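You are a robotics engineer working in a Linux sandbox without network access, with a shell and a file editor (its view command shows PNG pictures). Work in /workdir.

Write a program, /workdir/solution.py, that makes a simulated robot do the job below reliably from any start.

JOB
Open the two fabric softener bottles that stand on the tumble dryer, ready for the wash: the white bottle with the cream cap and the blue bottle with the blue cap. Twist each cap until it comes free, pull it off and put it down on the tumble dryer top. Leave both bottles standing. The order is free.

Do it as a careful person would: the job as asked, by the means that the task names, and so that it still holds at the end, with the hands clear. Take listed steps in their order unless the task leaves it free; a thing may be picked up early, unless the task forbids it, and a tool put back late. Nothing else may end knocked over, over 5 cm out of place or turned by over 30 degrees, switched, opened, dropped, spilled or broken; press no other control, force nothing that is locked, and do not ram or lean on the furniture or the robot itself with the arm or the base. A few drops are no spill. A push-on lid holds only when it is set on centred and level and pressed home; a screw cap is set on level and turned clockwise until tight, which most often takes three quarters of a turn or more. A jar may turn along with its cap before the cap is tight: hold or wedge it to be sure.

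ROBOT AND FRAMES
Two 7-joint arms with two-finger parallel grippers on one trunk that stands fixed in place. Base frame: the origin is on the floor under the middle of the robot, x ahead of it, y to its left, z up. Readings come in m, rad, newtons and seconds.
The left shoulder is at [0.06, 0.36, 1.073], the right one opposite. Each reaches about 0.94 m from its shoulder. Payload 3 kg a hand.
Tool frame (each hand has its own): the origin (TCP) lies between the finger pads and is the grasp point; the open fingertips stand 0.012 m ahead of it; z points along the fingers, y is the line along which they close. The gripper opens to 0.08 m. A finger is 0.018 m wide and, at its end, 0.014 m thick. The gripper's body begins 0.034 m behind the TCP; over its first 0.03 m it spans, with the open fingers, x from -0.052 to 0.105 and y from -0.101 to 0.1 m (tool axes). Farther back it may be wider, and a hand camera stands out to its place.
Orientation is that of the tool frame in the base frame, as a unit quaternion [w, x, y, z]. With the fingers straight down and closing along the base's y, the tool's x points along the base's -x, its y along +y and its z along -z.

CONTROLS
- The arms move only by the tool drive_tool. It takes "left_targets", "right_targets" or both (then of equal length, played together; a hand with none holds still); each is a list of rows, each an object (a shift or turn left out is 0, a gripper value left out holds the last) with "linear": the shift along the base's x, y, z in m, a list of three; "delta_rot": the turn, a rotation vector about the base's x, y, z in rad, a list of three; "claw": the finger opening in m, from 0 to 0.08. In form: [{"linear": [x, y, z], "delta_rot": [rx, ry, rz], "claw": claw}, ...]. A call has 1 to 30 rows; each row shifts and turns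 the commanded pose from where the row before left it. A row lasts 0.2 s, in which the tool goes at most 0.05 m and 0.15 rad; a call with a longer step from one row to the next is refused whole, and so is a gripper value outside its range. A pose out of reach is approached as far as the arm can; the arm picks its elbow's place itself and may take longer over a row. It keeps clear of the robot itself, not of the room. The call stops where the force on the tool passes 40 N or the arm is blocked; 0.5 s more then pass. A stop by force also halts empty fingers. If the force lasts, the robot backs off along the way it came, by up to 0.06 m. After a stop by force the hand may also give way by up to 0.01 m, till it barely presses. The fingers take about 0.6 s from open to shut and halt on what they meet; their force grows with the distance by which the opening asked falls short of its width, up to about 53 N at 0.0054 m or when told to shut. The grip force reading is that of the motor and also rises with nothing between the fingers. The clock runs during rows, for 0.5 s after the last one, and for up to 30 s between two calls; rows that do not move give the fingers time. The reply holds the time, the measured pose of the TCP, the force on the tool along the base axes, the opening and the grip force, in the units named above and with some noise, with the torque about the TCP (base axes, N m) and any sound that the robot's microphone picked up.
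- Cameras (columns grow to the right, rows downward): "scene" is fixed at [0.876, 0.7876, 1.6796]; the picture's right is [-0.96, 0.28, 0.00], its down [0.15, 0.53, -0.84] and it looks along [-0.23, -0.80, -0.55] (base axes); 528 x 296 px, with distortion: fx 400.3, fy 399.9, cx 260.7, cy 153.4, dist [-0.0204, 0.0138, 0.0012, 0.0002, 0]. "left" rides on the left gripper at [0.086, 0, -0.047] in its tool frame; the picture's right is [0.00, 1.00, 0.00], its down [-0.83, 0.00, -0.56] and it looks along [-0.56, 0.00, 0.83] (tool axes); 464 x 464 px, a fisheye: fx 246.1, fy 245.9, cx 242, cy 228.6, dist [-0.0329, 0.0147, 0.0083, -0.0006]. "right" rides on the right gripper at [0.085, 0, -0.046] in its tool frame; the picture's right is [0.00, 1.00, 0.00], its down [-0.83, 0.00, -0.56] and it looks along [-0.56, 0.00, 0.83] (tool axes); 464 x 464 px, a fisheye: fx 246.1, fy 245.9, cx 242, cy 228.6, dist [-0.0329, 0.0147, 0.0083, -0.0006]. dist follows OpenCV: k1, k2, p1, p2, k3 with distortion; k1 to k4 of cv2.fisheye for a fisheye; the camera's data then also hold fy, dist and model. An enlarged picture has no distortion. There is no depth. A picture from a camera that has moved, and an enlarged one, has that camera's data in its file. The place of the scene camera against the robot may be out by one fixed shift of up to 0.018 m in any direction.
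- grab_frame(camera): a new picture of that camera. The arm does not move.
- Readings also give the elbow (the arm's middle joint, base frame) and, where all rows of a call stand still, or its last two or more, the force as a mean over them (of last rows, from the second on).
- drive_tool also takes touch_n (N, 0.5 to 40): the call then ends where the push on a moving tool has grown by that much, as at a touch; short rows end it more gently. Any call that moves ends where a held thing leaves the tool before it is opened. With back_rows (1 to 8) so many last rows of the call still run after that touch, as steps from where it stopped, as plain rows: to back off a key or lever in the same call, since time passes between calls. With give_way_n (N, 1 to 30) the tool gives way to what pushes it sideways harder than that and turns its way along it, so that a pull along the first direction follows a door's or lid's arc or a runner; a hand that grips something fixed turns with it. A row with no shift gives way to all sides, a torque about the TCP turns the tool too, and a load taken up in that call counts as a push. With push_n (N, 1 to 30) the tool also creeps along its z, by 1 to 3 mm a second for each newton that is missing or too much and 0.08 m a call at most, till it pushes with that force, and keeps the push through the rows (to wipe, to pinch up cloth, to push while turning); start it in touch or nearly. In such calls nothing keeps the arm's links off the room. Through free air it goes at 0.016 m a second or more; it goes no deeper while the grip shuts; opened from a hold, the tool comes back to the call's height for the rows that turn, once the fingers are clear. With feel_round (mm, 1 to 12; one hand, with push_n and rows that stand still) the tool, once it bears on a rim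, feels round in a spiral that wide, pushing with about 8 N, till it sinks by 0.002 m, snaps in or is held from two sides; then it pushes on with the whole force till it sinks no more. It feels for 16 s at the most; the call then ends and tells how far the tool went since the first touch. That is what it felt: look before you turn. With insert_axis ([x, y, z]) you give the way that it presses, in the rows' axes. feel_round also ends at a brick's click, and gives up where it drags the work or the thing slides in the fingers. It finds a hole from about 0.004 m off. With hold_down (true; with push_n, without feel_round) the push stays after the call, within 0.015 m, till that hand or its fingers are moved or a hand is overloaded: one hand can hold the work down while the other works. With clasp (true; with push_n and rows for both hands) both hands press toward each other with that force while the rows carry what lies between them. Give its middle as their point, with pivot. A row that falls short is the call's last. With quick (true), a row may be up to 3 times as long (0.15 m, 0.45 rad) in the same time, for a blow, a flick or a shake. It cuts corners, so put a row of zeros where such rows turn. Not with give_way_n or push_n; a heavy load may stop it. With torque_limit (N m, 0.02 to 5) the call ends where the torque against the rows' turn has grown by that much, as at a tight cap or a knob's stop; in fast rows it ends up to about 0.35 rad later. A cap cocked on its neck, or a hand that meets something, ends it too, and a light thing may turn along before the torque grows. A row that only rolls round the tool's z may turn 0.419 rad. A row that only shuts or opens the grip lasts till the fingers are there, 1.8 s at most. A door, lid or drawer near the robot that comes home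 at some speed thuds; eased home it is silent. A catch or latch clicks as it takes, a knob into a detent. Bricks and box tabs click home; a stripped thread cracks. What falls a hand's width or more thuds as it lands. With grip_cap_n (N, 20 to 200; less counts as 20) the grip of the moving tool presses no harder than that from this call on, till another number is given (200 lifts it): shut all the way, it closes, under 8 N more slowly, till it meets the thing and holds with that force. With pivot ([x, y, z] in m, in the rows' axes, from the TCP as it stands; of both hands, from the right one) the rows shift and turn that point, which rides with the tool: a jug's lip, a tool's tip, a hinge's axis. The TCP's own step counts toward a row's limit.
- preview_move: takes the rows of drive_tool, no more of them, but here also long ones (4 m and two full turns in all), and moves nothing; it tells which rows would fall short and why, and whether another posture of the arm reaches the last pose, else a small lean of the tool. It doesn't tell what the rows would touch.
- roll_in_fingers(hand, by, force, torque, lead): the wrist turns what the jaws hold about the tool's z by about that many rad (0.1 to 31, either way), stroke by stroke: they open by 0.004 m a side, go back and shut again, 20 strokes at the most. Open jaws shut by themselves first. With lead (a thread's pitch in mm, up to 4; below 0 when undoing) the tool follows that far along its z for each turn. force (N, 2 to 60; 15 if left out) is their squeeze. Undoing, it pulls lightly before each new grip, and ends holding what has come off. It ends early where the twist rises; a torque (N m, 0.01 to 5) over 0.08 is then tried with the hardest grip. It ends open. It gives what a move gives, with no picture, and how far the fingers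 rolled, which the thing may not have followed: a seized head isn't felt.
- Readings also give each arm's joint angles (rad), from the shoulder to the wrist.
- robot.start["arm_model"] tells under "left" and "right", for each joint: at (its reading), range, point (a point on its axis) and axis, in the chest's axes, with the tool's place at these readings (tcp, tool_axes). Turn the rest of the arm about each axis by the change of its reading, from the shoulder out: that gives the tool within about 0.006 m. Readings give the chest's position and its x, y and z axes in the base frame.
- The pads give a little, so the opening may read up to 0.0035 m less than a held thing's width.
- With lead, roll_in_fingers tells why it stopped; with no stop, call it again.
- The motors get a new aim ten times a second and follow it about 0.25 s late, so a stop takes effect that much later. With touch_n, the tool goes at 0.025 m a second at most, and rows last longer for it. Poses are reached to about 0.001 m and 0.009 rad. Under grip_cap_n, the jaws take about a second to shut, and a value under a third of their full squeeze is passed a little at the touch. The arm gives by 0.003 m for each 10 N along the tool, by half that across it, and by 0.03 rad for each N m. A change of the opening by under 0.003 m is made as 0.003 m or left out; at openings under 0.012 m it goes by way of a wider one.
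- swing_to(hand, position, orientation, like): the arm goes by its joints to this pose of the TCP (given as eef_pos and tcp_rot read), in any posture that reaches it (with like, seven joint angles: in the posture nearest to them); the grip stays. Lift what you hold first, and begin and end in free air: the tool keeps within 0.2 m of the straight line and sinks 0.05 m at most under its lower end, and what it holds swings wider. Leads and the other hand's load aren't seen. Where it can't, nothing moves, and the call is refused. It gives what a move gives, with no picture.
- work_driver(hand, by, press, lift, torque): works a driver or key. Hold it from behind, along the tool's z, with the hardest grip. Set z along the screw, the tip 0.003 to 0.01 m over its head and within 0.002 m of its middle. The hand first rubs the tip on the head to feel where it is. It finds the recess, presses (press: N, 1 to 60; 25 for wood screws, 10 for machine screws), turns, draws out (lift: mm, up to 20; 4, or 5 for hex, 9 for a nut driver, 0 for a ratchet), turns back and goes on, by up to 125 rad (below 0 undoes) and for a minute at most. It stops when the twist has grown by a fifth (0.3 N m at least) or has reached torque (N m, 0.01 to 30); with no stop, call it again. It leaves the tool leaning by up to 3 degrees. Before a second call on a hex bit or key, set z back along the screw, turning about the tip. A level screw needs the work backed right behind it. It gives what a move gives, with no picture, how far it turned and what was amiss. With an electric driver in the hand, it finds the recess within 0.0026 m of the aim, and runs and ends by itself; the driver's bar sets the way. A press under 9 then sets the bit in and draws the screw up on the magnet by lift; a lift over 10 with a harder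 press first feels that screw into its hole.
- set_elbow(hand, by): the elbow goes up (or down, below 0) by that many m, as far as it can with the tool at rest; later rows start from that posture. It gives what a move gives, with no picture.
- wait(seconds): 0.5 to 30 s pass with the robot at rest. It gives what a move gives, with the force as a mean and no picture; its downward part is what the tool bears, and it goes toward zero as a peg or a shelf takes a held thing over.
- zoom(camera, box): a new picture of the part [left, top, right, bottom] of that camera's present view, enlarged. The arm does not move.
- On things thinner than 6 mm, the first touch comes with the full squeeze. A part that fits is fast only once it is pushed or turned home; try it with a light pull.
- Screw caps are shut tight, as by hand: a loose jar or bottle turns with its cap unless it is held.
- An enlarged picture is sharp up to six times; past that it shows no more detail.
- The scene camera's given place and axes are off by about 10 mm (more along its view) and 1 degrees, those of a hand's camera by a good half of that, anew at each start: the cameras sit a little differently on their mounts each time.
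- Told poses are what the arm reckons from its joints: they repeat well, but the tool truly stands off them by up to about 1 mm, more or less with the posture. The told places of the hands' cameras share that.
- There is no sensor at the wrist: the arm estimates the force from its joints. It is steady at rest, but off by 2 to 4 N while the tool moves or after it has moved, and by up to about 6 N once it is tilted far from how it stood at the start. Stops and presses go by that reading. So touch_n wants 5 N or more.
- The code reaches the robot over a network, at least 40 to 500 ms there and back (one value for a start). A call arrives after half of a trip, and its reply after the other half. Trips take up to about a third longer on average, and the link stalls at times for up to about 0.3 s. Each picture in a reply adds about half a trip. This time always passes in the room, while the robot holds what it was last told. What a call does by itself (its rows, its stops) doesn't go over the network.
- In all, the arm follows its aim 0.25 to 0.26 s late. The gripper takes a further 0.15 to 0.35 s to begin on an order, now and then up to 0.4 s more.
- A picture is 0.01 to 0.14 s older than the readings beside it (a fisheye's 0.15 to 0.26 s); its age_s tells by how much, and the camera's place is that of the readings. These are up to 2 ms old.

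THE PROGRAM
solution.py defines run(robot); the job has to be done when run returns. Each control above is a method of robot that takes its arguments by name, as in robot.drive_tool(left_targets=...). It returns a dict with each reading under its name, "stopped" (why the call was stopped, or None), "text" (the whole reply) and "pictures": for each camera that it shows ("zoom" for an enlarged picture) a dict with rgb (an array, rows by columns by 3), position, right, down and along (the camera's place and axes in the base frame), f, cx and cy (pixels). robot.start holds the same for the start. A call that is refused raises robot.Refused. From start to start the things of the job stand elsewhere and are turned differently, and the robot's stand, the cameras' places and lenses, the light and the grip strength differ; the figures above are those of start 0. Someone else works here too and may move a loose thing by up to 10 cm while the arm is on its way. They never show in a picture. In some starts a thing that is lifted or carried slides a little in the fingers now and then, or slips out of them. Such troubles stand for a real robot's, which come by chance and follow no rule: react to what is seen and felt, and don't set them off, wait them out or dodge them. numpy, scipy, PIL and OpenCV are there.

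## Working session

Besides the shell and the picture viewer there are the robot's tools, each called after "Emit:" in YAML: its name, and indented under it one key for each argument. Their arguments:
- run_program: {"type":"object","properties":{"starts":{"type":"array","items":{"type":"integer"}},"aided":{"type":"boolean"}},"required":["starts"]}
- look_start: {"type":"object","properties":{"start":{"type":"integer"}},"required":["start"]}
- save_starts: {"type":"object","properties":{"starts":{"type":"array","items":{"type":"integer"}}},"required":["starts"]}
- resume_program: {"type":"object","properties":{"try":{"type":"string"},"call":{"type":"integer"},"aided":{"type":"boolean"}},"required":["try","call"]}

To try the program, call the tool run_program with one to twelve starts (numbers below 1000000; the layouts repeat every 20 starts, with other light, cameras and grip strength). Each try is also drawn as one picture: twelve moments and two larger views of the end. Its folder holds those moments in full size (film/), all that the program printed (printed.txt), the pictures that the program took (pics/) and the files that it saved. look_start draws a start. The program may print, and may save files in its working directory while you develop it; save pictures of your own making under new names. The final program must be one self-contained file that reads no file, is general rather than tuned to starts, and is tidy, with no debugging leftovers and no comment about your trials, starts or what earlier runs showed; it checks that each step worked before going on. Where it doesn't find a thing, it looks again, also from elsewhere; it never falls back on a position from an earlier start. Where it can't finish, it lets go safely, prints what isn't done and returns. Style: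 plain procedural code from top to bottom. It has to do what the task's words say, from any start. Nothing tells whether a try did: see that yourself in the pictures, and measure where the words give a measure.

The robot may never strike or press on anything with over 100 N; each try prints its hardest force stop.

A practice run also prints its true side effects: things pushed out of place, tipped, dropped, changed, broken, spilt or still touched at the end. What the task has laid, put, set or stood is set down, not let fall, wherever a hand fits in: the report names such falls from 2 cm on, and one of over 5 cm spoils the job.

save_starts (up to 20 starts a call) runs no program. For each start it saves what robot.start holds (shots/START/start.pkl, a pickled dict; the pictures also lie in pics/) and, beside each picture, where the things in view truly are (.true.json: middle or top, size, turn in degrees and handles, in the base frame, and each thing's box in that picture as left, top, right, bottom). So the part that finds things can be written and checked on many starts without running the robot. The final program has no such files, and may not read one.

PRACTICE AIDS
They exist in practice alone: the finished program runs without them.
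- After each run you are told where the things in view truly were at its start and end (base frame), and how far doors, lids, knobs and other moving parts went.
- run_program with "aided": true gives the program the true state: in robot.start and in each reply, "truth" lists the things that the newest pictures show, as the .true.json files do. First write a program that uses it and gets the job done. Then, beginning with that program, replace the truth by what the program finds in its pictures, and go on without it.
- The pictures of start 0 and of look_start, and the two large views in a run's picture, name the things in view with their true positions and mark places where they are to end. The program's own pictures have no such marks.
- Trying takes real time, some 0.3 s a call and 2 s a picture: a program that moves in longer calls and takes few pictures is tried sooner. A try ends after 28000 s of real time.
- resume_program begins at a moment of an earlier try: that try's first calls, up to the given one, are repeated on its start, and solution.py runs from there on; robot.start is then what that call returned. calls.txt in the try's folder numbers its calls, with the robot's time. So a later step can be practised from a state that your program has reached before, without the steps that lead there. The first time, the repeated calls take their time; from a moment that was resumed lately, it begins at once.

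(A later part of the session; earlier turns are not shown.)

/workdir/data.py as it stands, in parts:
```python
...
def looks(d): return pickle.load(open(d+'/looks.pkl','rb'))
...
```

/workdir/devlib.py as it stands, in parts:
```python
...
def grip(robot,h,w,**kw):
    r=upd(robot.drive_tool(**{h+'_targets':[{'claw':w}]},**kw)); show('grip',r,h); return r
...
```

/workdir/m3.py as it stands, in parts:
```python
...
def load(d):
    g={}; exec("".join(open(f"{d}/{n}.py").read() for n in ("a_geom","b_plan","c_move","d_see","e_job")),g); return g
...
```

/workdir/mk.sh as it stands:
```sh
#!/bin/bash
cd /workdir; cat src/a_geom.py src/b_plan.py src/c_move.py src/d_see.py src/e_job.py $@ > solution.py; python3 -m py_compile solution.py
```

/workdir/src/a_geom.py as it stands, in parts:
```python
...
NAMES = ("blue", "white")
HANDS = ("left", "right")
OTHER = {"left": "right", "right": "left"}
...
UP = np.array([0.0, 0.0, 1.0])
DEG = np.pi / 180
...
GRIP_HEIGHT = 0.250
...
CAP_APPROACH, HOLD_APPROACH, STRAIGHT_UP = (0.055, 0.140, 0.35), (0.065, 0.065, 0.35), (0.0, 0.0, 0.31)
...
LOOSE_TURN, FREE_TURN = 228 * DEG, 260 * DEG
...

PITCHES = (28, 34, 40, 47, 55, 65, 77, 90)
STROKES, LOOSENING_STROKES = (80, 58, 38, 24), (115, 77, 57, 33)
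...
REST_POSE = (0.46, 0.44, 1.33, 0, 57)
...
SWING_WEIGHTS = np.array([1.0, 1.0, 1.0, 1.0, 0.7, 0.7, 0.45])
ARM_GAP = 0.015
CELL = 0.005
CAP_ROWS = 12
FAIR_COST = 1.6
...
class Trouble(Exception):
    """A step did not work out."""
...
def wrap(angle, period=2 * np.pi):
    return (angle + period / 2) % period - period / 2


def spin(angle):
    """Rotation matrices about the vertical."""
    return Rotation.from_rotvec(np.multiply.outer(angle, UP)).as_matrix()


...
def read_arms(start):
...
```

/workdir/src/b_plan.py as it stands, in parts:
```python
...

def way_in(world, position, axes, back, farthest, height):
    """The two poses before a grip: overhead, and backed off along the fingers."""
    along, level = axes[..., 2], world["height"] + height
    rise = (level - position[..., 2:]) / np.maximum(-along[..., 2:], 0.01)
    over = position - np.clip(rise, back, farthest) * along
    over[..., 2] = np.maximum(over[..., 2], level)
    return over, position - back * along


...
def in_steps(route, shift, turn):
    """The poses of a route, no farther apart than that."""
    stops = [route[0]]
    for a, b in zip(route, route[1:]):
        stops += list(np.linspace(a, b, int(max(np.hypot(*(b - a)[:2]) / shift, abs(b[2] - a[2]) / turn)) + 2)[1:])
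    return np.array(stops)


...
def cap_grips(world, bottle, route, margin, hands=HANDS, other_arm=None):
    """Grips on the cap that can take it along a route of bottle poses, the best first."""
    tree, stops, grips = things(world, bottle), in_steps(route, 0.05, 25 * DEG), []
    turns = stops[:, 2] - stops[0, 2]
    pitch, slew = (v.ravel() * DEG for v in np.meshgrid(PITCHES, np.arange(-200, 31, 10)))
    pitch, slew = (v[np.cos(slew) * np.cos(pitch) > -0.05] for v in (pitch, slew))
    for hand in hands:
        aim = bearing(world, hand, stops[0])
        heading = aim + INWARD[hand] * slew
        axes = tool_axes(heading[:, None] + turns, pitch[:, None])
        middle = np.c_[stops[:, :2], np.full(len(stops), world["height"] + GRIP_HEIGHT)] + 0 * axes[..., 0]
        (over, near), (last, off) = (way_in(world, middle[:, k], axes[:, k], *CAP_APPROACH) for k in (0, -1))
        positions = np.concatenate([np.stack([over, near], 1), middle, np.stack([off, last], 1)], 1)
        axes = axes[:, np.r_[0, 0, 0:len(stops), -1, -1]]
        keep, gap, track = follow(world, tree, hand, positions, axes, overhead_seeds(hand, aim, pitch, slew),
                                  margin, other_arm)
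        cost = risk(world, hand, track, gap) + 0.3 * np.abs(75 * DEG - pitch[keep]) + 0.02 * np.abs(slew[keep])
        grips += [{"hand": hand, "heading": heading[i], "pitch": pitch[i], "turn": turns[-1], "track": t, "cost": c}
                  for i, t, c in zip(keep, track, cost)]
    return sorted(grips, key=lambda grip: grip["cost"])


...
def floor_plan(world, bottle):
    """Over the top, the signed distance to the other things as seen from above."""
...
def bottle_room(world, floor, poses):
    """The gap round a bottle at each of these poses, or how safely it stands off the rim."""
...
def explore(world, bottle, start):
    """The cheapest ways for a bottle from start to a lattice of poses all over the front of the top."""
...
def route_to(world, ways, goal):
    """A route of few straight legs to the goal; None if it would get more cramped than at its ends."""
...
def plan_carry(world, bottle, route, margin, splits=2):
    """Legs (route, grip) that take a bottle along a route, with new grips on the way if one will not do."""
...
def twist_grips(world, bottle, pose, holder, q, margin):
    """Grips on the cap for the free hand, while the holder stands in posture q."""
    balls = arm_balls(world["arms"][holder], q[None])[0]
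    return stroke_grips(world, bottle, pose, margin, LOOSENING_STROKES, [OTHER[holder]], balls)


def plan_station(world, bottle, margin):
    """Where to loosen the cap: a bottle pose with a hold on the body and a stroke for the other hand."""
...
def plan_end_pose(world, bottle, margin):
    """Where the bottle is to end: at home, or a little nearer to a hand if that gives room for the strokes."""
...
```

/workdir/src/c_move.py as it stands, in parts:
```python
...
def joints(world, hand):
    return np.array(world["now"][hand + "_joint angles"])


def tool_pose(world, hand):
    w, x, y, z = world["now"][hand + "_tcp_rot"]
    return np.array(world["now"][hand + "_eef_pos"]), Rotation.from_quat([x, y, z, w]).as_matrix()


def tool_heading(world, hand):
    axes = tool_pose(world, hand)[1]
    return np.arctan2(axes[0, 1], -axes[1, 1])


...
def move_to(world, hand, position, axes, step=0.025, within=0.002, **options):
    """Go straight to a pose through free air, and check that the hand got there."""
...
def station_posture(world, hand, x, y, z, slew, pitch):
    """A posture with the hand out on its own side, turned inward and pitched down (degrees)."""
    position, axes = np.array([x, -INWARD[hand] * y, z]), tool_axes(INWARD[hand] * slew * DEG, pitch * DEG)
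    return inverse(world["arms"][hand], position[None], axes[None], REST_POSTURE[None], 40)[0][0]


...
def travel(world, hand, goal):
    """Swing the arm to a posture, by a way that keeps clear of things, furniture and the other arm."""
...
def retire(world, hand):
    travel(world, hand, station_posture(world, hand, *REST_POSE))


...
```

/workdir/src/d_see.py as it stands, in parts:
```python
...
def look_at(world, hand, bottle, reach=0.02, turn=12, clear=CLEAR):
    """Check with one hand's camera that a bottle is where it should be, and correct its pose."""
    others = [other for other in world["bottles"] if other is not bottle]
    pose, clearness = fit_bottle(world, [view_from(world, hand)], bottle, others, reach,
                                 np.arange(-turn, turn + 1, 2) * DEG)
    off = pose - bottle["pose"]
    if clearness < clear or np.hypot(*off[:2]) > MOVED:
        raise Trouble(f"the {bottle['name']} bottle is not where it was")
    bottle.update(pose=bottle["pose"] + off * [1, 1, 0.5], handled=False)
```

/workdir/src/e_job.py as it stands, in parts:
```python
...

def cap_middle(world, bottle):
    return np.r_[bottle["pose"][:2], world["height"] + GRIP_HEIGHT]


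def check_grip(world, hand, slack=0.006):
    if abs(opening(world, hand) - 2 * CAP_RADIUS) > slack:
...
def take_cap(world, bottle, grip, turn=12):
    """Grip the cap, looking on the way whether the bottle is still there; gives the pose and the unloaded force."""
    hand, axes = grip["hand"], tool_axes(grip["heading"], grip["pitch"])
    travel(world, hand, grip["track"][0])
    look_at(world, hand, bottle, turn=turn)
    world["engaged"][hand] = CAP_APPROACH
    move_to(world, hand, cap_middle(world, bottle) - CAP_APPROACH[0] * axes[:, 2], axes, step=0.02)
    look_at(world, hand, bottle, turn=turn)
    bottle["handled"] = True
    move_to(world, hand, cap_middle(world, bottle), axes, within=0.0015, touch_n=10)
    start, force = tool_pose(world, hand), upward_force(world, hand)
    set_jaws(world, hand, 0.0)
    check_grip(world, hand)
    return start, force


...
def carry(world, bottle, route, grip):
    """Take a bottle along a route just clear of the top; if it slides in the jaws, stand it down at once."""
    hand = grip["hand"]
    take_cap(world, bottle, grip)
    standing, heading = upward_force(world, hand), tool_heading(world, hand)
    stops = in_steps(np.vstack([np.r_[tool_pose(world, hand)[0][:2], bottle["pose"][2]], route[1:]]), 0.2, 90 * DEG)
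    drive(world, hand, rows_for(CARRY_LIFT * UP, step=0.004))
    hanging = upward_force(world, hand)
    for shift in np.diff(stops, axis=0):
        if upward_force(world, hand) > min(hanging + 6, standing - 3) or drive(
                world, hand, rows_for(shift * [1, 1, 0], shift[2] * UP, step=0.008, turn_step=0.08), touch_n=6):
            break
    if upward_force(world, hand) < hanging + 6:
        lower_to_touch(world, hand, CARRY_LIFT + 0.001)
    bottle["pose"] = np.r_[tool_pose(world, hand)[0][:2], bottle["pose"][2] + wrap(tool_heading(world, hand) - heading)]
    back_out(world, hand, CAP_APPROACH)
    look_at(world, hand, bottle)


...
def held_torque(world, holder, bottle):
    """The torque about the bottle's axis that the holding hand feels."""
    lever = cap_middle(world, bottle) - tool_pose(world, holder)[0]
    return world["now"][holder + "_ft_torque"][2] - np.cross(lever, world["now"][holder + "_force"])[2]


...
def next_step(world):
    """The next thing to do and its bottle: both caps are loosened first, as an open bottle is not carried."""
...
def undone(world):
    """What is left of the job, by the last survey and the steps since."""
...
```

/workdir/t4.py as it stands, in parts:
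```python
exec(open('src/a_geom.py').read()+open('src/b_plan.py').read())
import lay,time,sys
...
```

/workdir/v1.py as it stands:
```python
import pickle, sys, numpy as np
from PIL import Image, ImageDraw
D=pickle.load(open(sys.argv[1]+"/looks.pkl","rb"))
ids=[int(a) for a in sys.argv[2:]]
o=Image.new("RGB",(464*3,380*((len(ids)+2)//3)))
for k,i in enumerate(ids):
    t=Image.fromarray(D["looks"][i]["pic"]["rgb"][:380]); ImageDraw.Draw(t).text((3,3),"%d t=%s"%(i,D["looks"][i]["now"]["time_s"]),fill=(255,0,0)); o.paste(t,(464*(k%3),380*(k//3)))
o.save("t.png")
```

```bash
cd /workdir && python - <<'EOF'
def sub(f, old, new):
    s=open(f).read(); assert s.count(old)==1,(f,old,s.count(old)); open(f,"w").write(s.replace(old,new))
sub("src/a_geom.py","PITCHES = (28,","PITCHES = (22, 28,")
sub("src/a_geom.py","ARM_GAP = 0.015\n","ARM_GAP = 0.015\nEASY_REACH, FINGERTIP = 0.934, 0.010\n")
sub("src/b_plan.py",'''def way_in(''','''def grip_points(world, hand, poses):
    """Where the hand takes the caps of bottles at these poses: at full stretch it uses its fingertips."""
    offset = poses[..., :2] - world["arms"][hand]["point"][0, :2]
    reach = np.linalg.norm(offset, axis=-1, keepdims=True)
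    places = poses[..., :2] - offset / reach * np.clip(reach - EASY_REACH, 0, FINGERTIP)
    return np.insert(places, 2, world["height"] + GRIP_HEIGHT, axis=-1)


def way_in(''')
sub("src/b_plan.py",'''np.c_[stops[:, :2], np.full(len(stops), world["height"] + GRIP_HEIGHT)] + 0 * axes[..., 0]''','''grip_points(world, hand, stops) + 0 * axes[..., 0]''')
sub("src/e_job.py",'''cap_middle(world, bottle) - CAP_APPROACH[0] * axes[:, 2], axes''','''grip_points(world, hand, bottle["pose"]) - CAP_APPROACH[0] * axes[:, 2], axes''')
sub("src/e_job.py",'''move_to(world, hand, cap_middle(world, bottle), axes, within''','''move_to(world, hand, grip_points(world, hand, bottle["pose"]), axes, within''')
sub("src/e_job.py",'''    stops = in_steps(np.vstack([np.r_[tool_pose(world, hand)[0][:2], bottle["pose"][2]], route[1:]]), 0.2, 90 * DEG)
''','''    lead = (bottle["pose"] - tool_pose(world, hand)[0]) * [1, 1, 0]
    stops = in_steps(np.vstack([bottle["pose"], route[1:]]), 0.2, 90 * DEG)
    stops -= spin(stops[:, 2] - stops[0, 2]) @ lead
''')
sub("src/e_job.py",'''    bottle["pose"] = np.r_[tool_pose(world, hand)[0][:2], bottle["pose"][2] + wrap(tool_heading(world, hand) - heading)]
''','''    turn = wrap(tool_heading(world, hand) - heading)
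    bottle["pose"] = np.r_[tool_pose(world, hand)[0][:2], bottle["pose"][2] + turn] + spin(turn) @ lead
''')
sub("src/e_job.py",'''def cap_middle(world, bottle):
    return np.r_[bottle["pose"][:2], world["height"] + GRIP_HEIGHT]


''','')
sub("src/e_job.py",'''lever = cap_middle(world, bottle) - tool_pose(world, holder)[0]''','''lever = (bottle["pose"] - tool_pose(world, holder)[0]) * [1, 1, 0]''')
sub("src/d_see.py",'''    bottle.update(pose=bottle["pose"] + off * [1, 1, 0.5], handled=False)''','''    pose = bottle["pose"] + off * [1, 1, 0.5]
    untouched = not bottle["handled"] and np.array_equal(bottle["pose"], bottle["home"])
    bottle.update(pose=pose, home=pose if untouched else bottle["home"], handled=False)''')
EOF
cat > q3.py <<'EOF'
import pickle, sys, time, numpy as np
exec("".join(open(f"src/{n}.py").read() for n in ("a_geom","b_plan","c_move","d_see","e_job")))
np.set_printoptions(precision=3,suppress=True)
D=pickle.load(open("runs/023_start132/looks.pkl","rb"))
w=dict(D["looks"][6]["world"]); w["arms"]=read_arms(D["start"])
b=[b for b in w["bottles"] if b["name"]=="blue"][0]
for x in map(float,sys.argv[1:]):
    b["pose"]=np.array([x,0.06,0.92]); b["home"]=b["pose"].copy()
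    g=cap_grips(w,b,b["pose"][None],0.01); t=time.time()
    s=plan_station(w,b,0.01); e=plan_end_pose(w,b,0.01)
    back=None
    if s and e:
        b["pose"]=s["hold"]["pose"]; r=route_to(w,explore(w,b,b["pose"]),e["pose"]); back=r is not None and plan_carry(w,b,r,0.01)
    print(x,"reach %.3f"%np.hypot(x-w["arms"]["left"]["point"][0,0],0.3),len(g),"station",s and round(s["cost"],2),"end",e and (e["pose"],round(e["cost"],2),int(e["turn"]/DEG+.5),int(e["pitch"]/DEG+.5)),"back",back and len(back),"t%.0f"%(time.time()-t),flush=True)
EOF
(OMP_NUM_THREADS=1 python q3.py 0.946 0.956 0.964 > o1.txt 2>&1 &  OMP_NUM_THREADS=1 python q3.py 0.952 0.960 0.968 > o2.txt 2>&1; wait); cat o1.txt o2.txt | sort; cat t4.py | head -60
```

```text
0.946 reach 0.935 11 station 1.0 end (array([0.921, 0.068, 0.833]), np.float64(1.51), 24, 34) back 1 t52
0.952 reach 0.941 11 station 1.0 end (array([0.927, 0.068, 0.833]), np.float64(1.69), 24, 34) back 1 t44
0.956 reach 0.945 10 station 0.99 end (array([0.931, 0.068, 0.833]), np.float64(1.81), 24, 28) back 1 t45
0.96 reach 0.949 7 station 1.04 end (array([0.935, 0.068, 0.833]), np.float64(1.93), 24, 28) back 1 t31
0.964 reach 0.952 0 station None end (array([0.939, 0.068, 0.833]), np.float64(2.09), 24, 28) back None t32
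0.968 reach 0.956 0 station None end (array([0.943, 0.068, 0.833]), np.float64(2.29), 24, 22) back None t24
exec(open('src/a_geom.py').read()+open('src/b_plan.py').read())
import lay,time,sys
np.set_printoptions(precision=3,suppress=True)
def g(x): return '%s p%d h%d t%d c%.2f'%(x['hand'][0],round(x['pitch']/DEG),x['heading']/DEG,round(x['turn']/DEG),x['cost'])
def s(st,b): return 'st %s %d %s q5 %.1f c%.2f / %s = c%.2f'%(st['hold']['pose'][:2],round((st['hold']['pose'][2]-b['pose'][2])/DEG),st['hold']['hand'][0],st['hold']['track'][-1,4],st['hold']['cost'],g(st['twist']),st['cost']) if st else 'NONE'
for i in map(int,sys.argv[1:]):
    w=lay.make_world(read_arms,*lay.truth(i))
    for b,o in (w['bottles'],w['bottles'][::-1]):
        t=time.time(); rest=plan_end_pose(w,b,0.01); t1=time.time()-t; st=plan_station(w,b,0.01)
        print(i,b['pose'][:2],'%.1f/%.1fs'%(t1,time.time()-t),end=' ')
        if rest: print('end',(rest['pose']-b['home'])[:2],g(rest),'tilt',round(rest['place']['tilt']/DEG),end=' | ')
        print(s(st,b))
        if not st or st['cost']>FAIR_COST:
            t=time.time(); p=plan_parking(w,b,o,0.01); print('       park %.1fs'%(time.time()-t),p and p['parking'],s(p,b))
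        sys.stdout.flush()
```

```bash
cd /workdir && cat > mock.py <<'EOF'
# dry run of the whole plan on random layouts, without a robot
import pickle, sys, time, numpy as np
exec("".join(open(f"src/{n}.py").read() for n in ("a_geom","b_plan","c_move","d_see","e_job")))
np.set_printoptions(precision=3,suppress=True)
BASE=[pickle.load(open(f"runs/{d}/looks.pkl","rb")) for d in ("023_start132","023_start126","023_start116","023_start128","017_start111")]
BASE=[(D["looks"][6]["world"],read_arms(D["start"])) for D in BASE]
LOG=[]
def layout(seed):
    rng=np.random.default_rng(seed); w0,arms=BASE[seed%len(BASE)]
    w=dict(w0,arms=arms,bottles=[],engaged={})
    for name in NAMES[::rng.choice([-1,1])]:
        while True:
            p=np.array([w["front"]+rng.uniform(0.03,0.37),w["right"]+rng.uniform(0.04,0.45),rng.uniform(0,np.pi)])
            if min(np.hypot(*(p[:2]-arms[h]["point"][0,:2])) for h in HANDS)>0.94: continue
            b={"name":name,"turned":0.0,"loose":False,"cap_at":None,"cap_down":False,"handled":False,"setbacks":0,"pose":p,"home":p,"capped":True}
            if bottle_room(w,floor_plan(w,b),p[None])[0]<0.005: continue
            if any(np.hypot(*(p-o["pose"])[:2])<0.127 for o in w["bottles"]): continue
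            w["bottles"].append(b); break
    w["now"]={h+"_joint angles":station_posture(w,h,*REST_POSE) for h in HANDS}
    return w
def swing(world,hand,q): world["now"][hand+"_joint angles"]=q
def carry(world,bottle,route,grip):
    travel(world,grip["hand"],grip["track"][0]); swing(world,grip["hand"],grip["track"][-1]); bottle["pose"]=route[-1].copy(); LOG.append("c"+bottle["name"][0])
def loosen(world,bottle,hold,margin):
    holder,hand=hold["hand"],OTHER[hold["hand"]]
    retire(world,hand); travel(world,holder,hold["track"][0]); swing(world,holder,hold["track"][-1])
    grips=twist_grips(world,bottle,bottle["pose"],holder,joints(world,holder),margin/2)
    if not grips: swing(world,holder,hold["track"][0]); raise Trouble("no twist")
    travel(world,hand,grips[0]["track"][0]); swing(world,hand,grips[0]["track"][-1]); retire(world,hand)
    swing(world,holder,hold["track"][0]); retire(world,holder); bottle.update(loose=True,turned=LOOSE_TURN); LOG.append("L"+bottle["name"][0])
def run_off(world,bottle,grip,margin):
    travel(world,grip["hand"],grip["track"][0]); swing(world,grip["hand"],grip["track"][-1]); LOG.append("O%s%.1f"%(bottle["name"][0],grip["cost"])); return grip["way"]
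def set_cap_down(world,bottle,hand,way):
    bottle.update(capped=False,cap_down=True,cap_at=way["positions"][-1]-0.02*UP)
def survey(world,shift): pass
def let_go(world):
    for h in HANDS: swing(world,h,station_posture(world,h,*REST_POSE))
def dry(w):
    for attempt in range(12):
        bottle=None
        try:
            let_go(w)
            step,bottle=next_step(w)
            if not step: break
            while step:
                step(w,bottle,0.01 if bottle["setbacks"]<2 else 0.005); step,bottle=next_step(w)
        except Trouble as t:
            LOG.append("!"+str(t)); bottle["setbacks"]+=1 if bottle["setbacks"]%2==0 and 0 else 2
if __name__=="__main__":
    for seed in range(*map(int,sys.argv[1:4])):
        w=layout(seed); LOG.clear(); t=time.process_time()
        where=[(b["name"][0],(b["pose"]-[w["front"],w["right"],0]).round(2).tolist()) for b in w["bottles"]]
        dry(w)
        print(seed,"FAIL" if undone(w) or not all(map(is_home,w["bottles"])) else "ok",where," ".join(LOG),"t%.0f"%(time.process_time()-t),flush=True)
EOF
./mk.sh src/z_dev.py; OMP_NUM_THREADS=1 nohup python mock.py 0 60 1 > mock0.txt 2>&1 &
sleep 100; cat mock0.txt
```

```text
0 ok [('b', [0.12, 0.06, 0.05]), ('w', [0.28, 0.26, 2.94])] cw Lw cw cb Lb Ow1.0 Ob1.1 t27
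1 ok [('w', [0.14, 0.21, 2.6]), ('b', [0.29, 0.26, 1.04])] cw cb Lb cb cw Lw cw Ob1.3 Ow0.9 t67
```

Emit:
run_program:
  starts: [145,152,142,144,147,149,150,151,153,154,156,158]

```text
start 145: the program ran to its end; ended at 562 s after 258 calls; force stops 0; side effects: none; picture: runs/024_start145/film.png
truly, at the start (base frame, m): fabric softener middle [0.847, -0.059, 0.981], turned -24.0 degrees; tumble dryer top top [0.855, 0.05, 0.85], turned -90.0 degrees; fabric softener middle [0.908, 0.072, 0.981], turned 103.0 degrees; lid middle [0.847, -0.059, 1.098], turned -24.0 degrees
truly, at the end (base frame, m): fabric softener middle [0.846, -0.057, 0.981], turned -22.0 degrees; tumble dryer top top [0.855, 0.05, 0.85], turned -90.0 degrees; fabric softener middle [0.887, 0.08, 0.981], turned 99.0 degrees; penne box middle [0.428, -0.872, 1.235], turned -180.0 degrees
truly, parts that move: soap jar pump slides from 0 (shut) to 13 (open) mm: -0 at the start, -0 to -0 on the way, -0 at the end; tumble dryer program dial turns from 0 (shut) to 315 (open) degrees: -0 at the start, -0 to -0 on the way, -0 at the end; tap spout turns from 0 (shut) to 60 (open) degrees: 0 at the start, 0 to 0 on the way, 0 at the end; hot tap turns from 0 (shut) to 85 (open) degrees: -0 at the start, -0 to -0 on the way, -0 at the end; tumble dryer water tank slides from 0 (shut) to 200 (open) mm: 0 at the start, 0 to 0 on the way, 0 at the end; tumble dryer door turns from 0 (shut) to 130 (open) degrees: 0 at the start, 0 to 0 on the way, 0 at the end
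Both bottles stand open, and their caps lie on the dryer.
cpu 86 [275, 303]

start 152: the program ran to its end; ended at 505 s after 241 calls; force stops 0; side effects: none; picture: runs/024_start152/film.png
truly, at the start (base frame, m): fabric softener middle [0.836, -0.125, 0.981], turned -52.0 degrees; tumble dryer top top [0.855, 0.05, 0.85], turned -90.0 degrees; fabric softener middle [0.946, 0.06, 0.981], turned -125.0 degrees; lid middle [0.836, -0.125, 1.098], turned -52.0 degrees
truly, at the end (base frame, m): fabric softener middle [0.838, -0.123, 0.981], turned -49.0 degrees; tumble dryer top top [0.855, 0.05, 0.85], turned -90.0 degrees; fabric softener middle [0.925, 0.071, 0.981], turned -123.0 degrees; penne box middle [0.428, -0.872, 1.235], turned -180.0 degrees
truly, parts that move: soap jar pump slides from 0 (shut) to 13 (open) mm: -0 at the start, -0 to -0 on the way, -0 at the end; tumble dryer program dial turns from 0 (shut) to 315 (open) degrees: -0 at the start, -0 to -0 on the way, -0 at the end; tumble dryer water tank slides from 0 (shut) to 200 (open) mm: 0 at the start, 0 to 0 on the way, 0 at the end
Both bottles stand open, and their caps lie on the dryer.
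cpu 142 [299, 286]

start 142: the program ran to its end; ended at 439 s after 217 calls; force stops 0; side effects: none; picture: runs/024_start142/film.png
truly, at the start (base frame, m): fabric softener middle [0.679, -0.126, 0.981], turned 58.0 degrees; tumble dryer top top [0.855, 0.05, 0.85], turned -90.0 degrees; fabric softener middle [0.837, -0.091, 0.981], turned 28.0 degrees; lid middle [0.679, -0.126, 1.098], turned 58.0 degrees
truly, at the end (base frame, m): fabric softener middle [0.681, -0.127, 0.981], turned 55.0 degrees; tumble dryer top top [0.855, 0.05, 0.85], turned -90.0 degrees; fabric softener middle [0.836, -0.089, 0.981], turned 31.0 degrees; penne box middle [0.428, -0.872, 1.235], turned -180.0 degrees
truly, parts that move: soap jar pump slides from 0 (shut) to 13 (open) mm: -0 at the start, -0 to -0 on the way, -0 at the end; tumble dryer program dial turns from 0 (shut) to 315 (open) degrees: -0 at the start, -0 to -0 on the way, -0 at the end; tumble dryer water tank slides from 0 (shut) to 200 (open) mm: 0 at the start, 0 to 0 on the way, 0 at the end; tumble dryer power button slides from 0 (shut) to 2 (open) mm: -0 at the start, -0 to -0 on the way, -0 at the end; tumble dryer start button slides from 0 (shut) to 2 (open) mm: -0 at the start, -0 to -0 on the way, -0 at the end
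Both bottles stand open, and their caps lie on the dryer.
cpu 44 [286, 307]

start 144: the program ran to its end; ended at 443 s after 220 calls; force stops 0; side effects: none; picture: runs/024_start144/film.png
truly, at the start (base frame, m): fabric softener middle [0.7, -0.033, 0.981], turned -1.0 degrees; tumble dryer top top [0.855, 0.1, 0.85], turned -90.0 degrees; fabric softener middle [0.878, 0.015, 0.981], turned 68.0 degrees; lid middle [0.7, -0.033, 1.098], turned -1.0 degrees; lid middle [0.878, 0.015, 1.098], turned 68.0 degrees
truly, at the end (base frame, m): fabric softener middle [0.7, -0.034, 0.981], turned 17.0 degrees; tumble dryer top top [0.855, 0.1, 0.85], turned -90.0 degrees; fabric softener middle [0.854, 0.029, 0.981], turned 62.0 degrees; penne box middle [0.428, -0.822, 1.235], turned -180.0 degrees; long rice box middle [0.287, -0.824, 1.225], turned -179.0 degrees
truly, parts that move: soap jar pump slides from 0 (shut) to 13 (open) mm: -0 at the start, -0 to -0 on the way, -0 at the end; tumble dryer program dial turns from 0 (shut) to 315 (open) degrees: -0 at the start, -0 to -0 on the way, -0 at the end; tumble dryer start button slides from 0 (shut) to 2 (open) mm: -0 at the start, -0 to -0 on the way, -0 at the end; tumble dryer power button slides from 0 (shut) to 2 (open) mm: -0 at the start, -0 to -0 on the way, -0 at the end; tumble dryer water tank slides from 0 (shut) to 200 (open) mm: 0 at the start, 0 to 0 on the way, 0 at the end
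Both bottles stand open, and their caps lie on the dryer.
cpu 38 [303, 308]

start 147: the program ran to its end; ended at 439 s after 229 calls; force stops 0; side effects: none; picture: runs/024_start147/film.png
truly, at the start (base frame, m): fabric softener middle [0.658, -0.11, 0.981], turned 32.0 degrees; tumble dryer top top [0.855, 0.05, 0.85], turned -90.0 degrees; fabric softener middle [0.841, 0.031, 0.981], turned -24.0 degrees; lid middle [0.658, -0.11, 1.098], turned 32.0 degrees; lid middle [0.841, 0.031, 1.098], turned -24.0 degrees
truly, at the end (base frame, m): fabric softener middle [0.66, -0.109, 0.981], turned 27.0 degrees; tumble dryer top top [0.855, 0.05, 0.85], turned -90.0 degrees; fabric softener middle [0.842, 0.032, 0.981], turned -22.0 degrees; penne box middle [0.428, -0.872, 1.235], turned -180.0 degrees
truly, parts that move: soap jar pump slides from 0 (shut) to 13 (open) mm: -0 at the start, -0 to -0 on the way, -0 at the end; tumble dryer program dial turns from 0 (shut) to 315 (open) degrees: -0 at the start, -0 to -0 on the way, -0 at the end; tumble dryer water tank slides from 0 (shut) to 200 (open) mm: 0 at the start, 0 to 0 on the way, 0 at the end; tumble dryer power button slides from 0 (shut) to 2 (open) mm: -0 at the start, -0 to -0 on the way, -0 at the end; tumble dryer start button slides from 0 (shut) to 2 (open) mm: -0 at the start, -0 to -0 on the way, -0 at the end
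Both bottles stand open, and their caps lie on the dryer.
cpu 49 [303, 308]

start 149: the program ran to its end; ended at 474 s after 213 calls; force stops 0; side effects: none; picture: runs/024_start149/film.png
truly, at the start (base frame, m): fabric softener middle [0.833, -0.202, 0.981], turned -162.0 degrees; tumble dryer top top [0.855, 0.05, 0.85], turned -90.0 degrees; fabric softener middle [0.859, -0.001, 0.981], turned -111.0 degrees; lid middle [0.833, -0.202, 1.098], turned -162.0 degrees; lid middle [0.859, -0.001, 1.098], turned -111.0 degrees; rolled socks middle [0.72, 0.07, 0.88], turned 0.0 degrees
truly, at the end (base frame, m): fabric softener middle [0.835, -0.204, 0.981], turned -163.0 degrees; tumble dryer top top [0.855, 0.05, 0.85], turned -90.0 degrees; fabric softener middle [0.861, 0.001, 0.981], turned -106.0 degrees; penne box middle [0.428, -0.872, 1.235], turned -180.0 degrees
truly, parts that move: soap jar pump slides from 0 (shut) to 13 (open) mm: -0 at the start, -0 to -0 on the way, -0 at the end; tumble dryer program dial turns from 0 (shut) to 315 (open) degrees: -0 at the start, -0 to -0 on the way, -0 at the end; tumble dryer water tank slides from 0 (shut) to 200 (open) mm: 0 at the start, 0 to 0 on the way, 0 at the end; tap spout turns from 0 (shut) to 60 (open) degrees: 0 at the start, 0 to 0 on the way, 0 at the end; hot tap turns from 0 (shut) to 85 (open) degrees: -0 at the start, -0 to -0 on the way, -0 at the end
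Both bottles stand open, and their caps lie on the dryer.
cpu 59 [303, 285]

start 150: the program ran to its end; ended at 490 s after 245 calls; force stops 0; side effects: none; picture: runs/024_start150/film.png
truly, at the start (base frame, m): fabric softener middle [0.674, -0.146, 0.981], turned 103.0 degrees; tumble dryer top top [0.905, 0.05, 0.85], turned -90.0 degrees; fabric softener middle [0.889, -0.058, 0.981], turned -90.0 degrees; lid middle [0.674, -0.146, 1.098], turned 103.0 degrees
truly, at the end (base frame, m): fabric softener middle [0.676, -0.147, 0.981], turned 104.0 degrees; tumble dryer top top [0.905, 0.05, 0.85], turned -90.0 degrees; fabric softener middle [0.87, -0.05, 0.981], turned -92.0 degrees; penne box middle [0.478, -0.872, 1.235], turned -180.0 degrees
truly, parts that move: soap jar pump slides from 0 (shut) to 13 (open) mm: -0 at the start, -0 to -0 on the way, -0 at the end; tumble dryer program dial turns from 0 (shut) to 315 (open) degrees: -0 at the start, -0 to -0 on the way, -0 at the end; tumble dryer water tank slides from 0 (shut) to 200 (open) mm: 0 at the start, 0 to 0 on the way, 0 at the end; tumble dryer power button slides from 0 (shut) to 2 (open) mm: -0 at the start, -0 to -0 on the way, -0 at the end; tumble dryer door turns from 0 (shut) to 130 (open) degrees: 0 at the start, 0 to 0 on the way, 0 at the end
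Both bottles stand open, and their caps lie on the dryer.
cpu 40 [303, 308]

start 151: the program ran to its end; ended at 504 s after 253 calls; force stops 0; side effects: none; picture: runs/024_start151/film.png
truly, at the start (base frame, m): fabric softener middle [0.867, -0.129, 0.981], turned 62.0 degrees; tumble dryer top top [0.905, 0.05, 0.85], turned -90.0 degrees; fabric softener middle [0.705, -0.045, 0.981], turned 53.0 degrees; lid middle [0.705, -0.045, 1.098], turned 53.0 degrees; lid middle [0.867, -0.129, 1.098], turned 62.0 degrees
truly, at the end (base frame, m): fabric softener middle [0.867, -0.13, 0.981], turned 63.0 degrees; tumble dryer top top [0.905, 0.05, 0.85], turned -90.0 degrees; fabric softener middle [0.685, -0.032, 0.981], turned 51.0 degrees; penne box middle [0.478, -0.872, 1.235], turned -180.0 degrees
truly, parts that move: soap jar pump slides from 0 (shut) to 13 (open) mm: -0 at the start, -0 to -0 on the way, -0 at the end; tumble dryer program dial turns from 0 (shut) to 315 (open) degrees: -0 at the start, -0 to -0 on the way, -0 at the end; tumble dryer start button slides from 0 (shut) to 2 (open) mm: -0 at the start, -0 to -0 on the way, -0 at the end; tumble dryer water tank slides from 0 (shut) to 200 (open) mm: 0 at the start, 0 to 0 on the way, 0 at the end
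Both bottles stand open, and their caps lie on the dryer.
cpu 65 [307, 304]

start 153: the program ran to its end; ended at 524 s after 237 calls; force stops 0; side effects: none; picture: runs/024_start153/film.png
truly, at the start (base frame, m): fabric softener middle [0.652, -0.184, 0.981], turned -55.0 degrees; tumble dryer top top [0.855, 0.05, 0.85], turned -90.0 degrees; fabric softener middle [0.719, -0.038, 0.981], turned 11.0 degrees; lid middle [0.652, -0.184, 1.098], turned -55.0 degrees; lid middle [0.719, -0.038, 1.098], turned 11.0 degrees
truly, at the end (base frame, m): fabric softener middle [0.655, -0.181, 0.981], turned -50.0 degrees; tumble dryer top top [0.855, 0.05, 0.85], turned -90.0 degrees; fabric softener middle [0.721, -0.041, 0.981], turned 4.0 degrees; penne box middle [0.428, -0.872, 1.235], turned -180.0 degrees
truly, parts that move: soap jar pump slides from 0 (shut) to 13 (open) mm: -0 at the start, -0 to -0 on the way, -0 at the end; tumble dryer program dial turns from 0 (shut) to 315 (open) degrees: -0 at the start, -0 to -0 on the way, -0 at the end; tumble dryer water tank slides from 0 (shut) to 200 (open) mm: 0 at the start, 0 to 0 on the way, 0 at the end; tumble dryer start button slides from 0 (shut) to 2 (open) mm: -0 at the start, -0 to -0 on the way, -0 at the end
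Not done: the white bottle's cap is not seen on the dryer's top
cpu 66 [286, 307]

start 154: the program ran to its end; ended at 447 s after 201 calls; force stops 0; side effects: none; picture: runs/024_start154/film.png
truly, at the start (base frame, m): fabric softener middle [0.663, -0.225, 0.981], turned -67.0 degrees; tumble dryer top top [0.855, 0.0, 0.85], turned -90.0 degrees; fabric softener middle [0.859, -0.041, 0.981], turned -54.0 degrees; lid middle [0.663, -0.225, 1.098], turned -67.0 degrees
truly, at the end (base frame, m): fabric softener middle [0.664, -0.225, 0.981], turned -66.0 degrees; tumble dryer top top [0.855, 0.0, 0.85], turned -90.0 degrees; fabric softener middle [0.861, -0.041, 0.981], turned -52.0 degrees
truly, parts that move: soap jar pump slides from 0 (shut) to 13 (open) mm: -0 at the start, -0 to -0 on the way, -0 at the end; tumble dryer program dial turns from 0 (shut) to 315 (open) degrees: -0 at the start, -0 to -0 on the way, -0 at the end; tumble dryer water tank slides from 0 (shut) to 200 (open) mm: 0 at the start, 0 to 0 on the way, 0 at the end
Both bottles stand open, and their caps lie on the dryer.
cpu 35 [303, 308]

start 156: the program ran to its end; ended at 396 s after 197 calls; force stops 0; side effects: none; picture: runs/024_start156/film.png
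truly, at the start (base frame, m): fabric softener middle [0.739, -0.184, 0.981], turned -24.0 degrees; tumble dryer top top [0.855, 0.0, 0.85], turned -90.0 degrees; fabric softener middle [0.928, -0.013, 0.981], turned 45.0 degrees; lid middle [0.739, -0.184, 1.098], turned -24.0 degrees
truly, at the end (base frame, m): fabric softener middle [0.739, -0.183, 0.982], turned -20.0 degrees; tumble dryer top top [0.855, 0.0, 0.85], turned -90.0 degrees; fabric softener middle [0.903, -0.001, 0.981], turned 47.0 degrees
truly, parts that move: soap jar pump slides from 0 (shut) to 13 (open) mm: -0 at the start, -0 to -0 on the way, -0 at the end; tumble dryer program dial turns from 0 (shut) to 315 (open) degrees: -0 at the start, -0 to -0 on the way, -0 at the end; tumble dryer water tank slides from 0 (shut) to 200 (open) mm: 0 at the start, 0 to 0 on the way, 0 at the end; tumble dryer power button slides from 0 (shut) to 2 (open) mm: -0 at the start, -0 to -0 on the way, -0 at the end
Both bottles stand open, and their caps lie on the dryer.
cpu 70 [300, 308]

start 158: the program ran to its end; ended at 405 s after 208 calls; force stops 0; side effects: none; picture: runs/024_start158/film.png
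truly, at the start (base frame, m): fabric softener middle [0.705, -0.083, 0.981], turned -152.0 degrees; tumble dryer top top [0.855, 0.0, 0.85], turned -90.0 degrees; fabric softener middle [0.624, 0.14, 0.981], turned -150.0 degrees; lid middle [0.624, 0.14, 1.098], turned -150.0 degrees; lid middle [0.705, -0.083, 1.098], turned -152.0 degrees
truly, at the end (base frame, m): fabric softener middle [0.706, -0.082, 0.981], turned -147.0 degrees; tumble dryer top top [0.855, 0.0, 0.85], turned -90.0 degrees; fabric softener middle [0.614, 0.115, 0.981], turned -151.0 degrees
truly, parts that move: soap jar pump slides from 0 (shut) to 13 (open) mm: -0 at the start, -0 to -0 on the way, -0 at the end; tumble dryer program dial turns from 0 (shut) to 315 (open) degrees: -0 at the start, -0 to -0 on the way, -0 at the end; tumble dryer water tank slides from 0 (shut) to 200 (open) mm: 0 at the start, 0 to 0 on the way, 0 at the end; washing machine power button slides from 0 (shut) to 2 (open) mm: -0 at the start, -0 to -0 on the way, -0 at the end; washing machine program dial turns from 0 (shut) to 315 (open) degrees: -0 at the start, -0 to -0 on the way, -0 at the end
Both bottles stand open, and their caps lie on the dryer.
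cpu 51 [307, 308]
```

```bash
cd /workdir; grep -h "CAP" runs/024_start153/log.txt; grep -A4 "STEP set_cap_down" runs/024_start153/log.txt | cut -c1-120; grep -h "CAP white" runs/02[34]*/log.txt | awk '{print}' | sed 's/.*\] \([0-9.]*\) expected.*/\1/' | sort | tr '\n' ' '; python v1.py runs/024_start153 -6 -5 -4 -3 -2 -1; cat mock0.txt
```

```text
464.5 CAP blue [0.676 0.162 0.87 ] 0.48 expected [0.674 0.159 0.866]
464.5 CAP white [0.62  0.038 0.87 ] 0.03 expected [0.623 0.06  0.867]
491.5 CAP blue [0.672 0.162 0.87 ] 0.49 expected [0.676 0.162 0.87 ]
491.5 CAP white [0.62  0.054 0.87 ] 0.06 expected None
517.9 CAP blue [0.672 0.162 0.87 ] 0.48 expected [0.672 0.162 0.87 ]
517.9 CAP white [ 0.544 -0.27   0.915] 0.05 expected None
371.2 STEP set_cap_down ['blue']
372.5   drive2 left [0.7208, -0.0408, 1.1506] F [0.1, 0.0, 0.3] T [-0.16, -0.11, -0.26] w 0.049 q [0.8, 0.64, -0.27, 1.0
377.7   drive21 left [0.674, 0.1589, 0.8894] F [2.2, 0.9, 0.0] T [-0.15, 0.28, -0.12] w 0.049 q [0.32, 0.44, 0.0, 2.15, 
381.8   drive18 left [0.6745, 0.1594, 0.8664] F [1.7, 0.5, -0.2] T [-0.07, 0.15, -0.07] w 0.049 q [0.33, 0.49, -0.01, 2.
383.4   drive1 left [0.6746, 0.1596, 0.8666] F [1.6, 0.2, -0.8] T [-0.05, 0.15, -0.03] w 0.08 q [0.34, 0.49, -0.01, 2.15
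--
424.7 STEP set_cap_down ['white']
426.0   drive2 right [0.6536, -0.1828, 1.1509] F [1.4, 0.2, -0.2] T [-0.3, 0.14, -0.08] w 0.0484 q [0.49, -0.09, -0.2, 2
431.3   drive22 right [0.623, 0.0597, 0.8909] F [-0.1, -0.9, -0.5] T [-0.23, -0.09, 0.16] w 0.0484 q [0.81, 0.57, -0.18,
435.4   drive18 right [0.6234, 0.06, 0.8672] F [-0.1, -0.9, 0.4] T [-0.05, -0.08, 0.22] w 0.0484 q [0.82, 0.62, -0.19, 1
437.3   drive1 right [0.6234, 0.06, 0.8671] F [-0.1, -0.9, -0.4] T [-0.07, -0.09, 0.22] w 0.0795 q [0.82, 0.62, -0.19, 1
0.03 0.05 0.06 0.10 0.15 0.21 0.28 0.28 0.29 0.29 0.29 0.29 0.31 0.32 0.32 0.33 0.33 0.33 0.33 0.35 0.35 0.35 0.36 0.38 0.39 0 ok [('b', [0.12, 0.06, 0.05]), ('w', [0.28, 0.26, 2.94])] cw Lw cw cb Lb Ow1.0 Ob1.1 t27
1 ok [('w', [0.14, 0.21, 2.6]), ('b', [0.29, 0.26, 1.04])] cw cb Lb cb cw Lw cw Ob1.3 Ow0.9 t67
2 ok [('b', [0.05, 0.15, 2.07]), ('w', [0.22, 0.1, 1.36])] cw Lw cw Lb Ow0.8 Ob1.4 t24
3 ok [('b', [0.06, 0.22, 1.5]), ('w', [0.13, 0.04, 3.06])] Lw cb Lb cb Ow1.9 Ob1.0 t28
4 ok [('b', [0.24, 0.19, 2.52]), ('w', [0.09, 0.4, 1.71])] cb Lb cb cw Lw cw Ob0.9 Ow1.1 t30
5 ok [('b', [0.3, 0.25, 0.9]), ('w', [0.05, 0.2, 1.28])] cw cb Lb cb Lw cw Ob1.2 Ow1.2 t42
6 ok [('w', [0.15, 0.19, 1.18]), ('b', [0.05, 0.39, 0.03])] cw Lw cw cb Lb cb Ow1.0 Ob1.3 t38
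7 ok [('b', [0.13, 0.15, 0.8]), ('w', [0.24, 0.06, 0.11])] cw Lw cw cb Lb cb Ow1.1 Ob1.1 t30
8 ok [('b', [0.16, 0.08, 1.5]), ('w', [0.1, 0.37, 1.33])] cb Lb cb Lw Ob1.0 Ow1.2 t25
9 ok [('w', [0.19, 0.07, 0.02]), ('b', [0.24, 0.24, 2.49])] cb Lb cb cw Lw cw Ob1.0 Ow1.0 t27
10 ok [('b', [0.1, 0.38, 0.47]), ('w', [0.2, 0.1, 2.16])] cw Lw cw cb Lb Ow0.9 Ob1.1 t24
11 ok [('w', [0.08, 0.42, 0.22]), ('b', [0.12, 0.1, 2.48])] cb Lb cb Lw Ob1.3 Ow1.3 t27
12 ok [('b', [0.15, 0.13, 2.11]), ('w', [0.07, 0.41, 2.7])] cb Lb cb cw Lw cw Ob1.2 Ow1.5 t38
13 ok [('b', [0.06, 0.43, 1.93]), ('w', [0.21, 0.09, 2.56])] cw Lw cw cb Lb cb Ow0.9 Ob1.2 t30
14 ok [('w', [0.25, 0.26, 2.39]), ('b', [0.28, 0.07, 2.03])] cb Lb cb cw Lw cw Ob1.0 Ow1.2 t56
15 ok [('b', [0.22, 0.1, 2.26]), ('w', [0.15, 0.23, 3.07])] cb Lb cb Lw Ob1.1 Ow0.8 t20
16 ok [('b', [0.18, 0.08, 1.09]), ('w', [0.22, 0.21, 0.44])] cw Lw cw cb Lb cb Ow0.9 Ob1.1 t44
17 ok [('b', [0.1, 0.2, 1.35]), ('w', [0.31, 0.2, 0.64])] cw Lw cw cb Lb cb Ow1.1 Ob1.2 t29
18 ok [('b', [0.27, 0.16, 0.26]), ('w', [0.36, 0.27, 2.02])] cw cw cw Lw cw cw cb Lb cb Ow1.6 Ob0.9 t47
19 ok [('b', [0.21, 0.17, 2.88]), ('w', [0.24, 0.33, 1.95])] cb cw Lw cw Lb cb Ow0.9 Ob0.9 t27
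20 ok [('b', [0.19, 0.09, 1.64]), ('w', [0.37, 0.32, 1.41])] cw Lw cw cw cb Lb cb Ow1.4 Ob0.9 t60
21 ok [('w', [0.07, 0.43, 2.12]), ('b', [0.11, 0.12, 3.0])] Lb cw Lw cw Ob1.4 Ow1.3 t25
22 ok [('b', [0.1, 0.08, 2.05]), ('w', [0.31, 0.06, 1.74])] cw Lw cw Lb Ow1.2 Ob0.8 t18
23 ok [('w', [0.25, 0.09, 0.36]), ('b', [0.03, 0.38, 0.8])] cw Lw cw cb Lb cb Ow0.8 Ob1.2 t24
24 ok [('w', [0.27, 0.21, 2.96]), ('b', [0.04, 0.37, 1.89])] cw Lw cw cb Lb cb Ow1.0 Ob1.2 t49
25 ok [('b', [0.03, 0.13, 1.16]), ('w', [0.3, 0.1, 1.7])] cw Lw cw Lb Ow1.0 Ob1.2 t18
26 ok [('b', [0.11, 0.07, 2.24]), ('w', [0.31, 0.26, 1.99])] cw Lw cw Lb Ow1.3 Ob1.2 t70
27 ok [('w', [0.14, 0.09, 1.02]), ('b', [0.29, 0.15, 2.48])] cb Lb cb cw Lw cw Ob0.7 Ow1.1 t28
28 ok [('b', [0.33, 0.35, 0.1]), ('w', [0.05, 0.18, 2.75])] cw cb Lb cb cw Lw cw Ob1.0 Ow1.2 t39
29 ok [('b', [0.07, 0.05, 1.24]), ('w', [0.3, 0.29, 3.09])] cw Lw cw cb Lb cb Ow1.2 Ob1.2 t71
30 ok [('w', [0.18, 0.08, 1.86]), ('b', [0.07, 0.2, 1.86])] cw Lw cw Lb Ow1.3 Ob1.0 t28
31 ok [('b', [0.05, 0.32, 1.48]), ('w', [0.26, 0.06, 0.16])] cw Lw cw Lb Ow1.0 Ob1.0 t20
32 ok [('b', [0.22, 0.19, 1.01]), ('w', [0.03, 0.23, 2.55])] cb Lb cb cw Lw cw Ob0.8 Ow1.1 t25
33 ok [('b', [0.23, 0.19, 2.38]), ('w', [0.11, 0.06, 0.35])] cb Lb cb cw Lw cw Ob1.0 Ow1.2 t36
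34 ok [('w', [0.09, 0.4, 3.14]), ('b', [0.26, 0.3, 0.9])] cb Lb cb cw Lw cw Ob1.3 Ow0.9 t45
35 ok [('w', [0.06, 0.04, 1.42]), ('b', [0.04, 0.28, 1.81])] cw Lw cw Lb Ow2.3 Ob1.6 t41
36 FAIL [('w', [0.26, 0.25, 1.68]), ('b', [0.14, 0.21, 2.06])] cw cw cw Lw !no way to carry the white bottle cb Lb cb !no way to carry the white bottle !no way to carry the white bottle Ob0.9 t43
37 ok [('w', [0.25, 0.07, 2.21]), ('b', [0.14, 0.22, 3.08])] cw Lw cw Lb Ow1.0 Ob0.9 t23
38 ok [('w', [0.2, 0.22, 1.52]), ('b', [0.08, 0.07, 2.31])] cw Lw cw cb Lb cb Ow0.8 Ob1.5 t33
39 ok [('b', [0.21, 0.1, 0.96]), ('w', [0.11, 0.43, 2.09])] cb Lb cb cw Lw cw Ob0.8 Ow1.1 t23
40 ok [('b', [0.07, 0.08, 2.0]), ('w', [0.18, 0.19, 0.86])] cw Lw cw cb Lb cb Ow0.9 Ob1.6 t27
41 ok [('b', [0.23, 0.18, 1.95]), ('w', [0.08, 0.15, 1.83])] cw cb Lb cb cw Lw cw Ob1.4 Ow1.4 t35
42 ok [('w', [0.06, 0.44, 2.39]), ('b', [0.3, 0.09, 1.41])] cb Lb cb cw Lw cw Ob0.8 Ow1.2 t31
43 ok [('b', [0.04, 0.05, 2.64]), ('w', [0.23, 0.13, 2.36])] cw Lw cw cb Lb cb Ow1.0 Ob1.0 t27
44 ok [('b', [0.12, 0.21, 3.04]), ('w', [0.09, 0.39, 0.51])] Lb cw Lw cw Ob1.1 Ow1.1 t19
45 ok [('b', [0.23, 0.21, 2.11]), ('w', [0.05, 0.06, 0.38])] cb Lb cb cw Lw cw Ob0.8 Ow1.4 t55
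```

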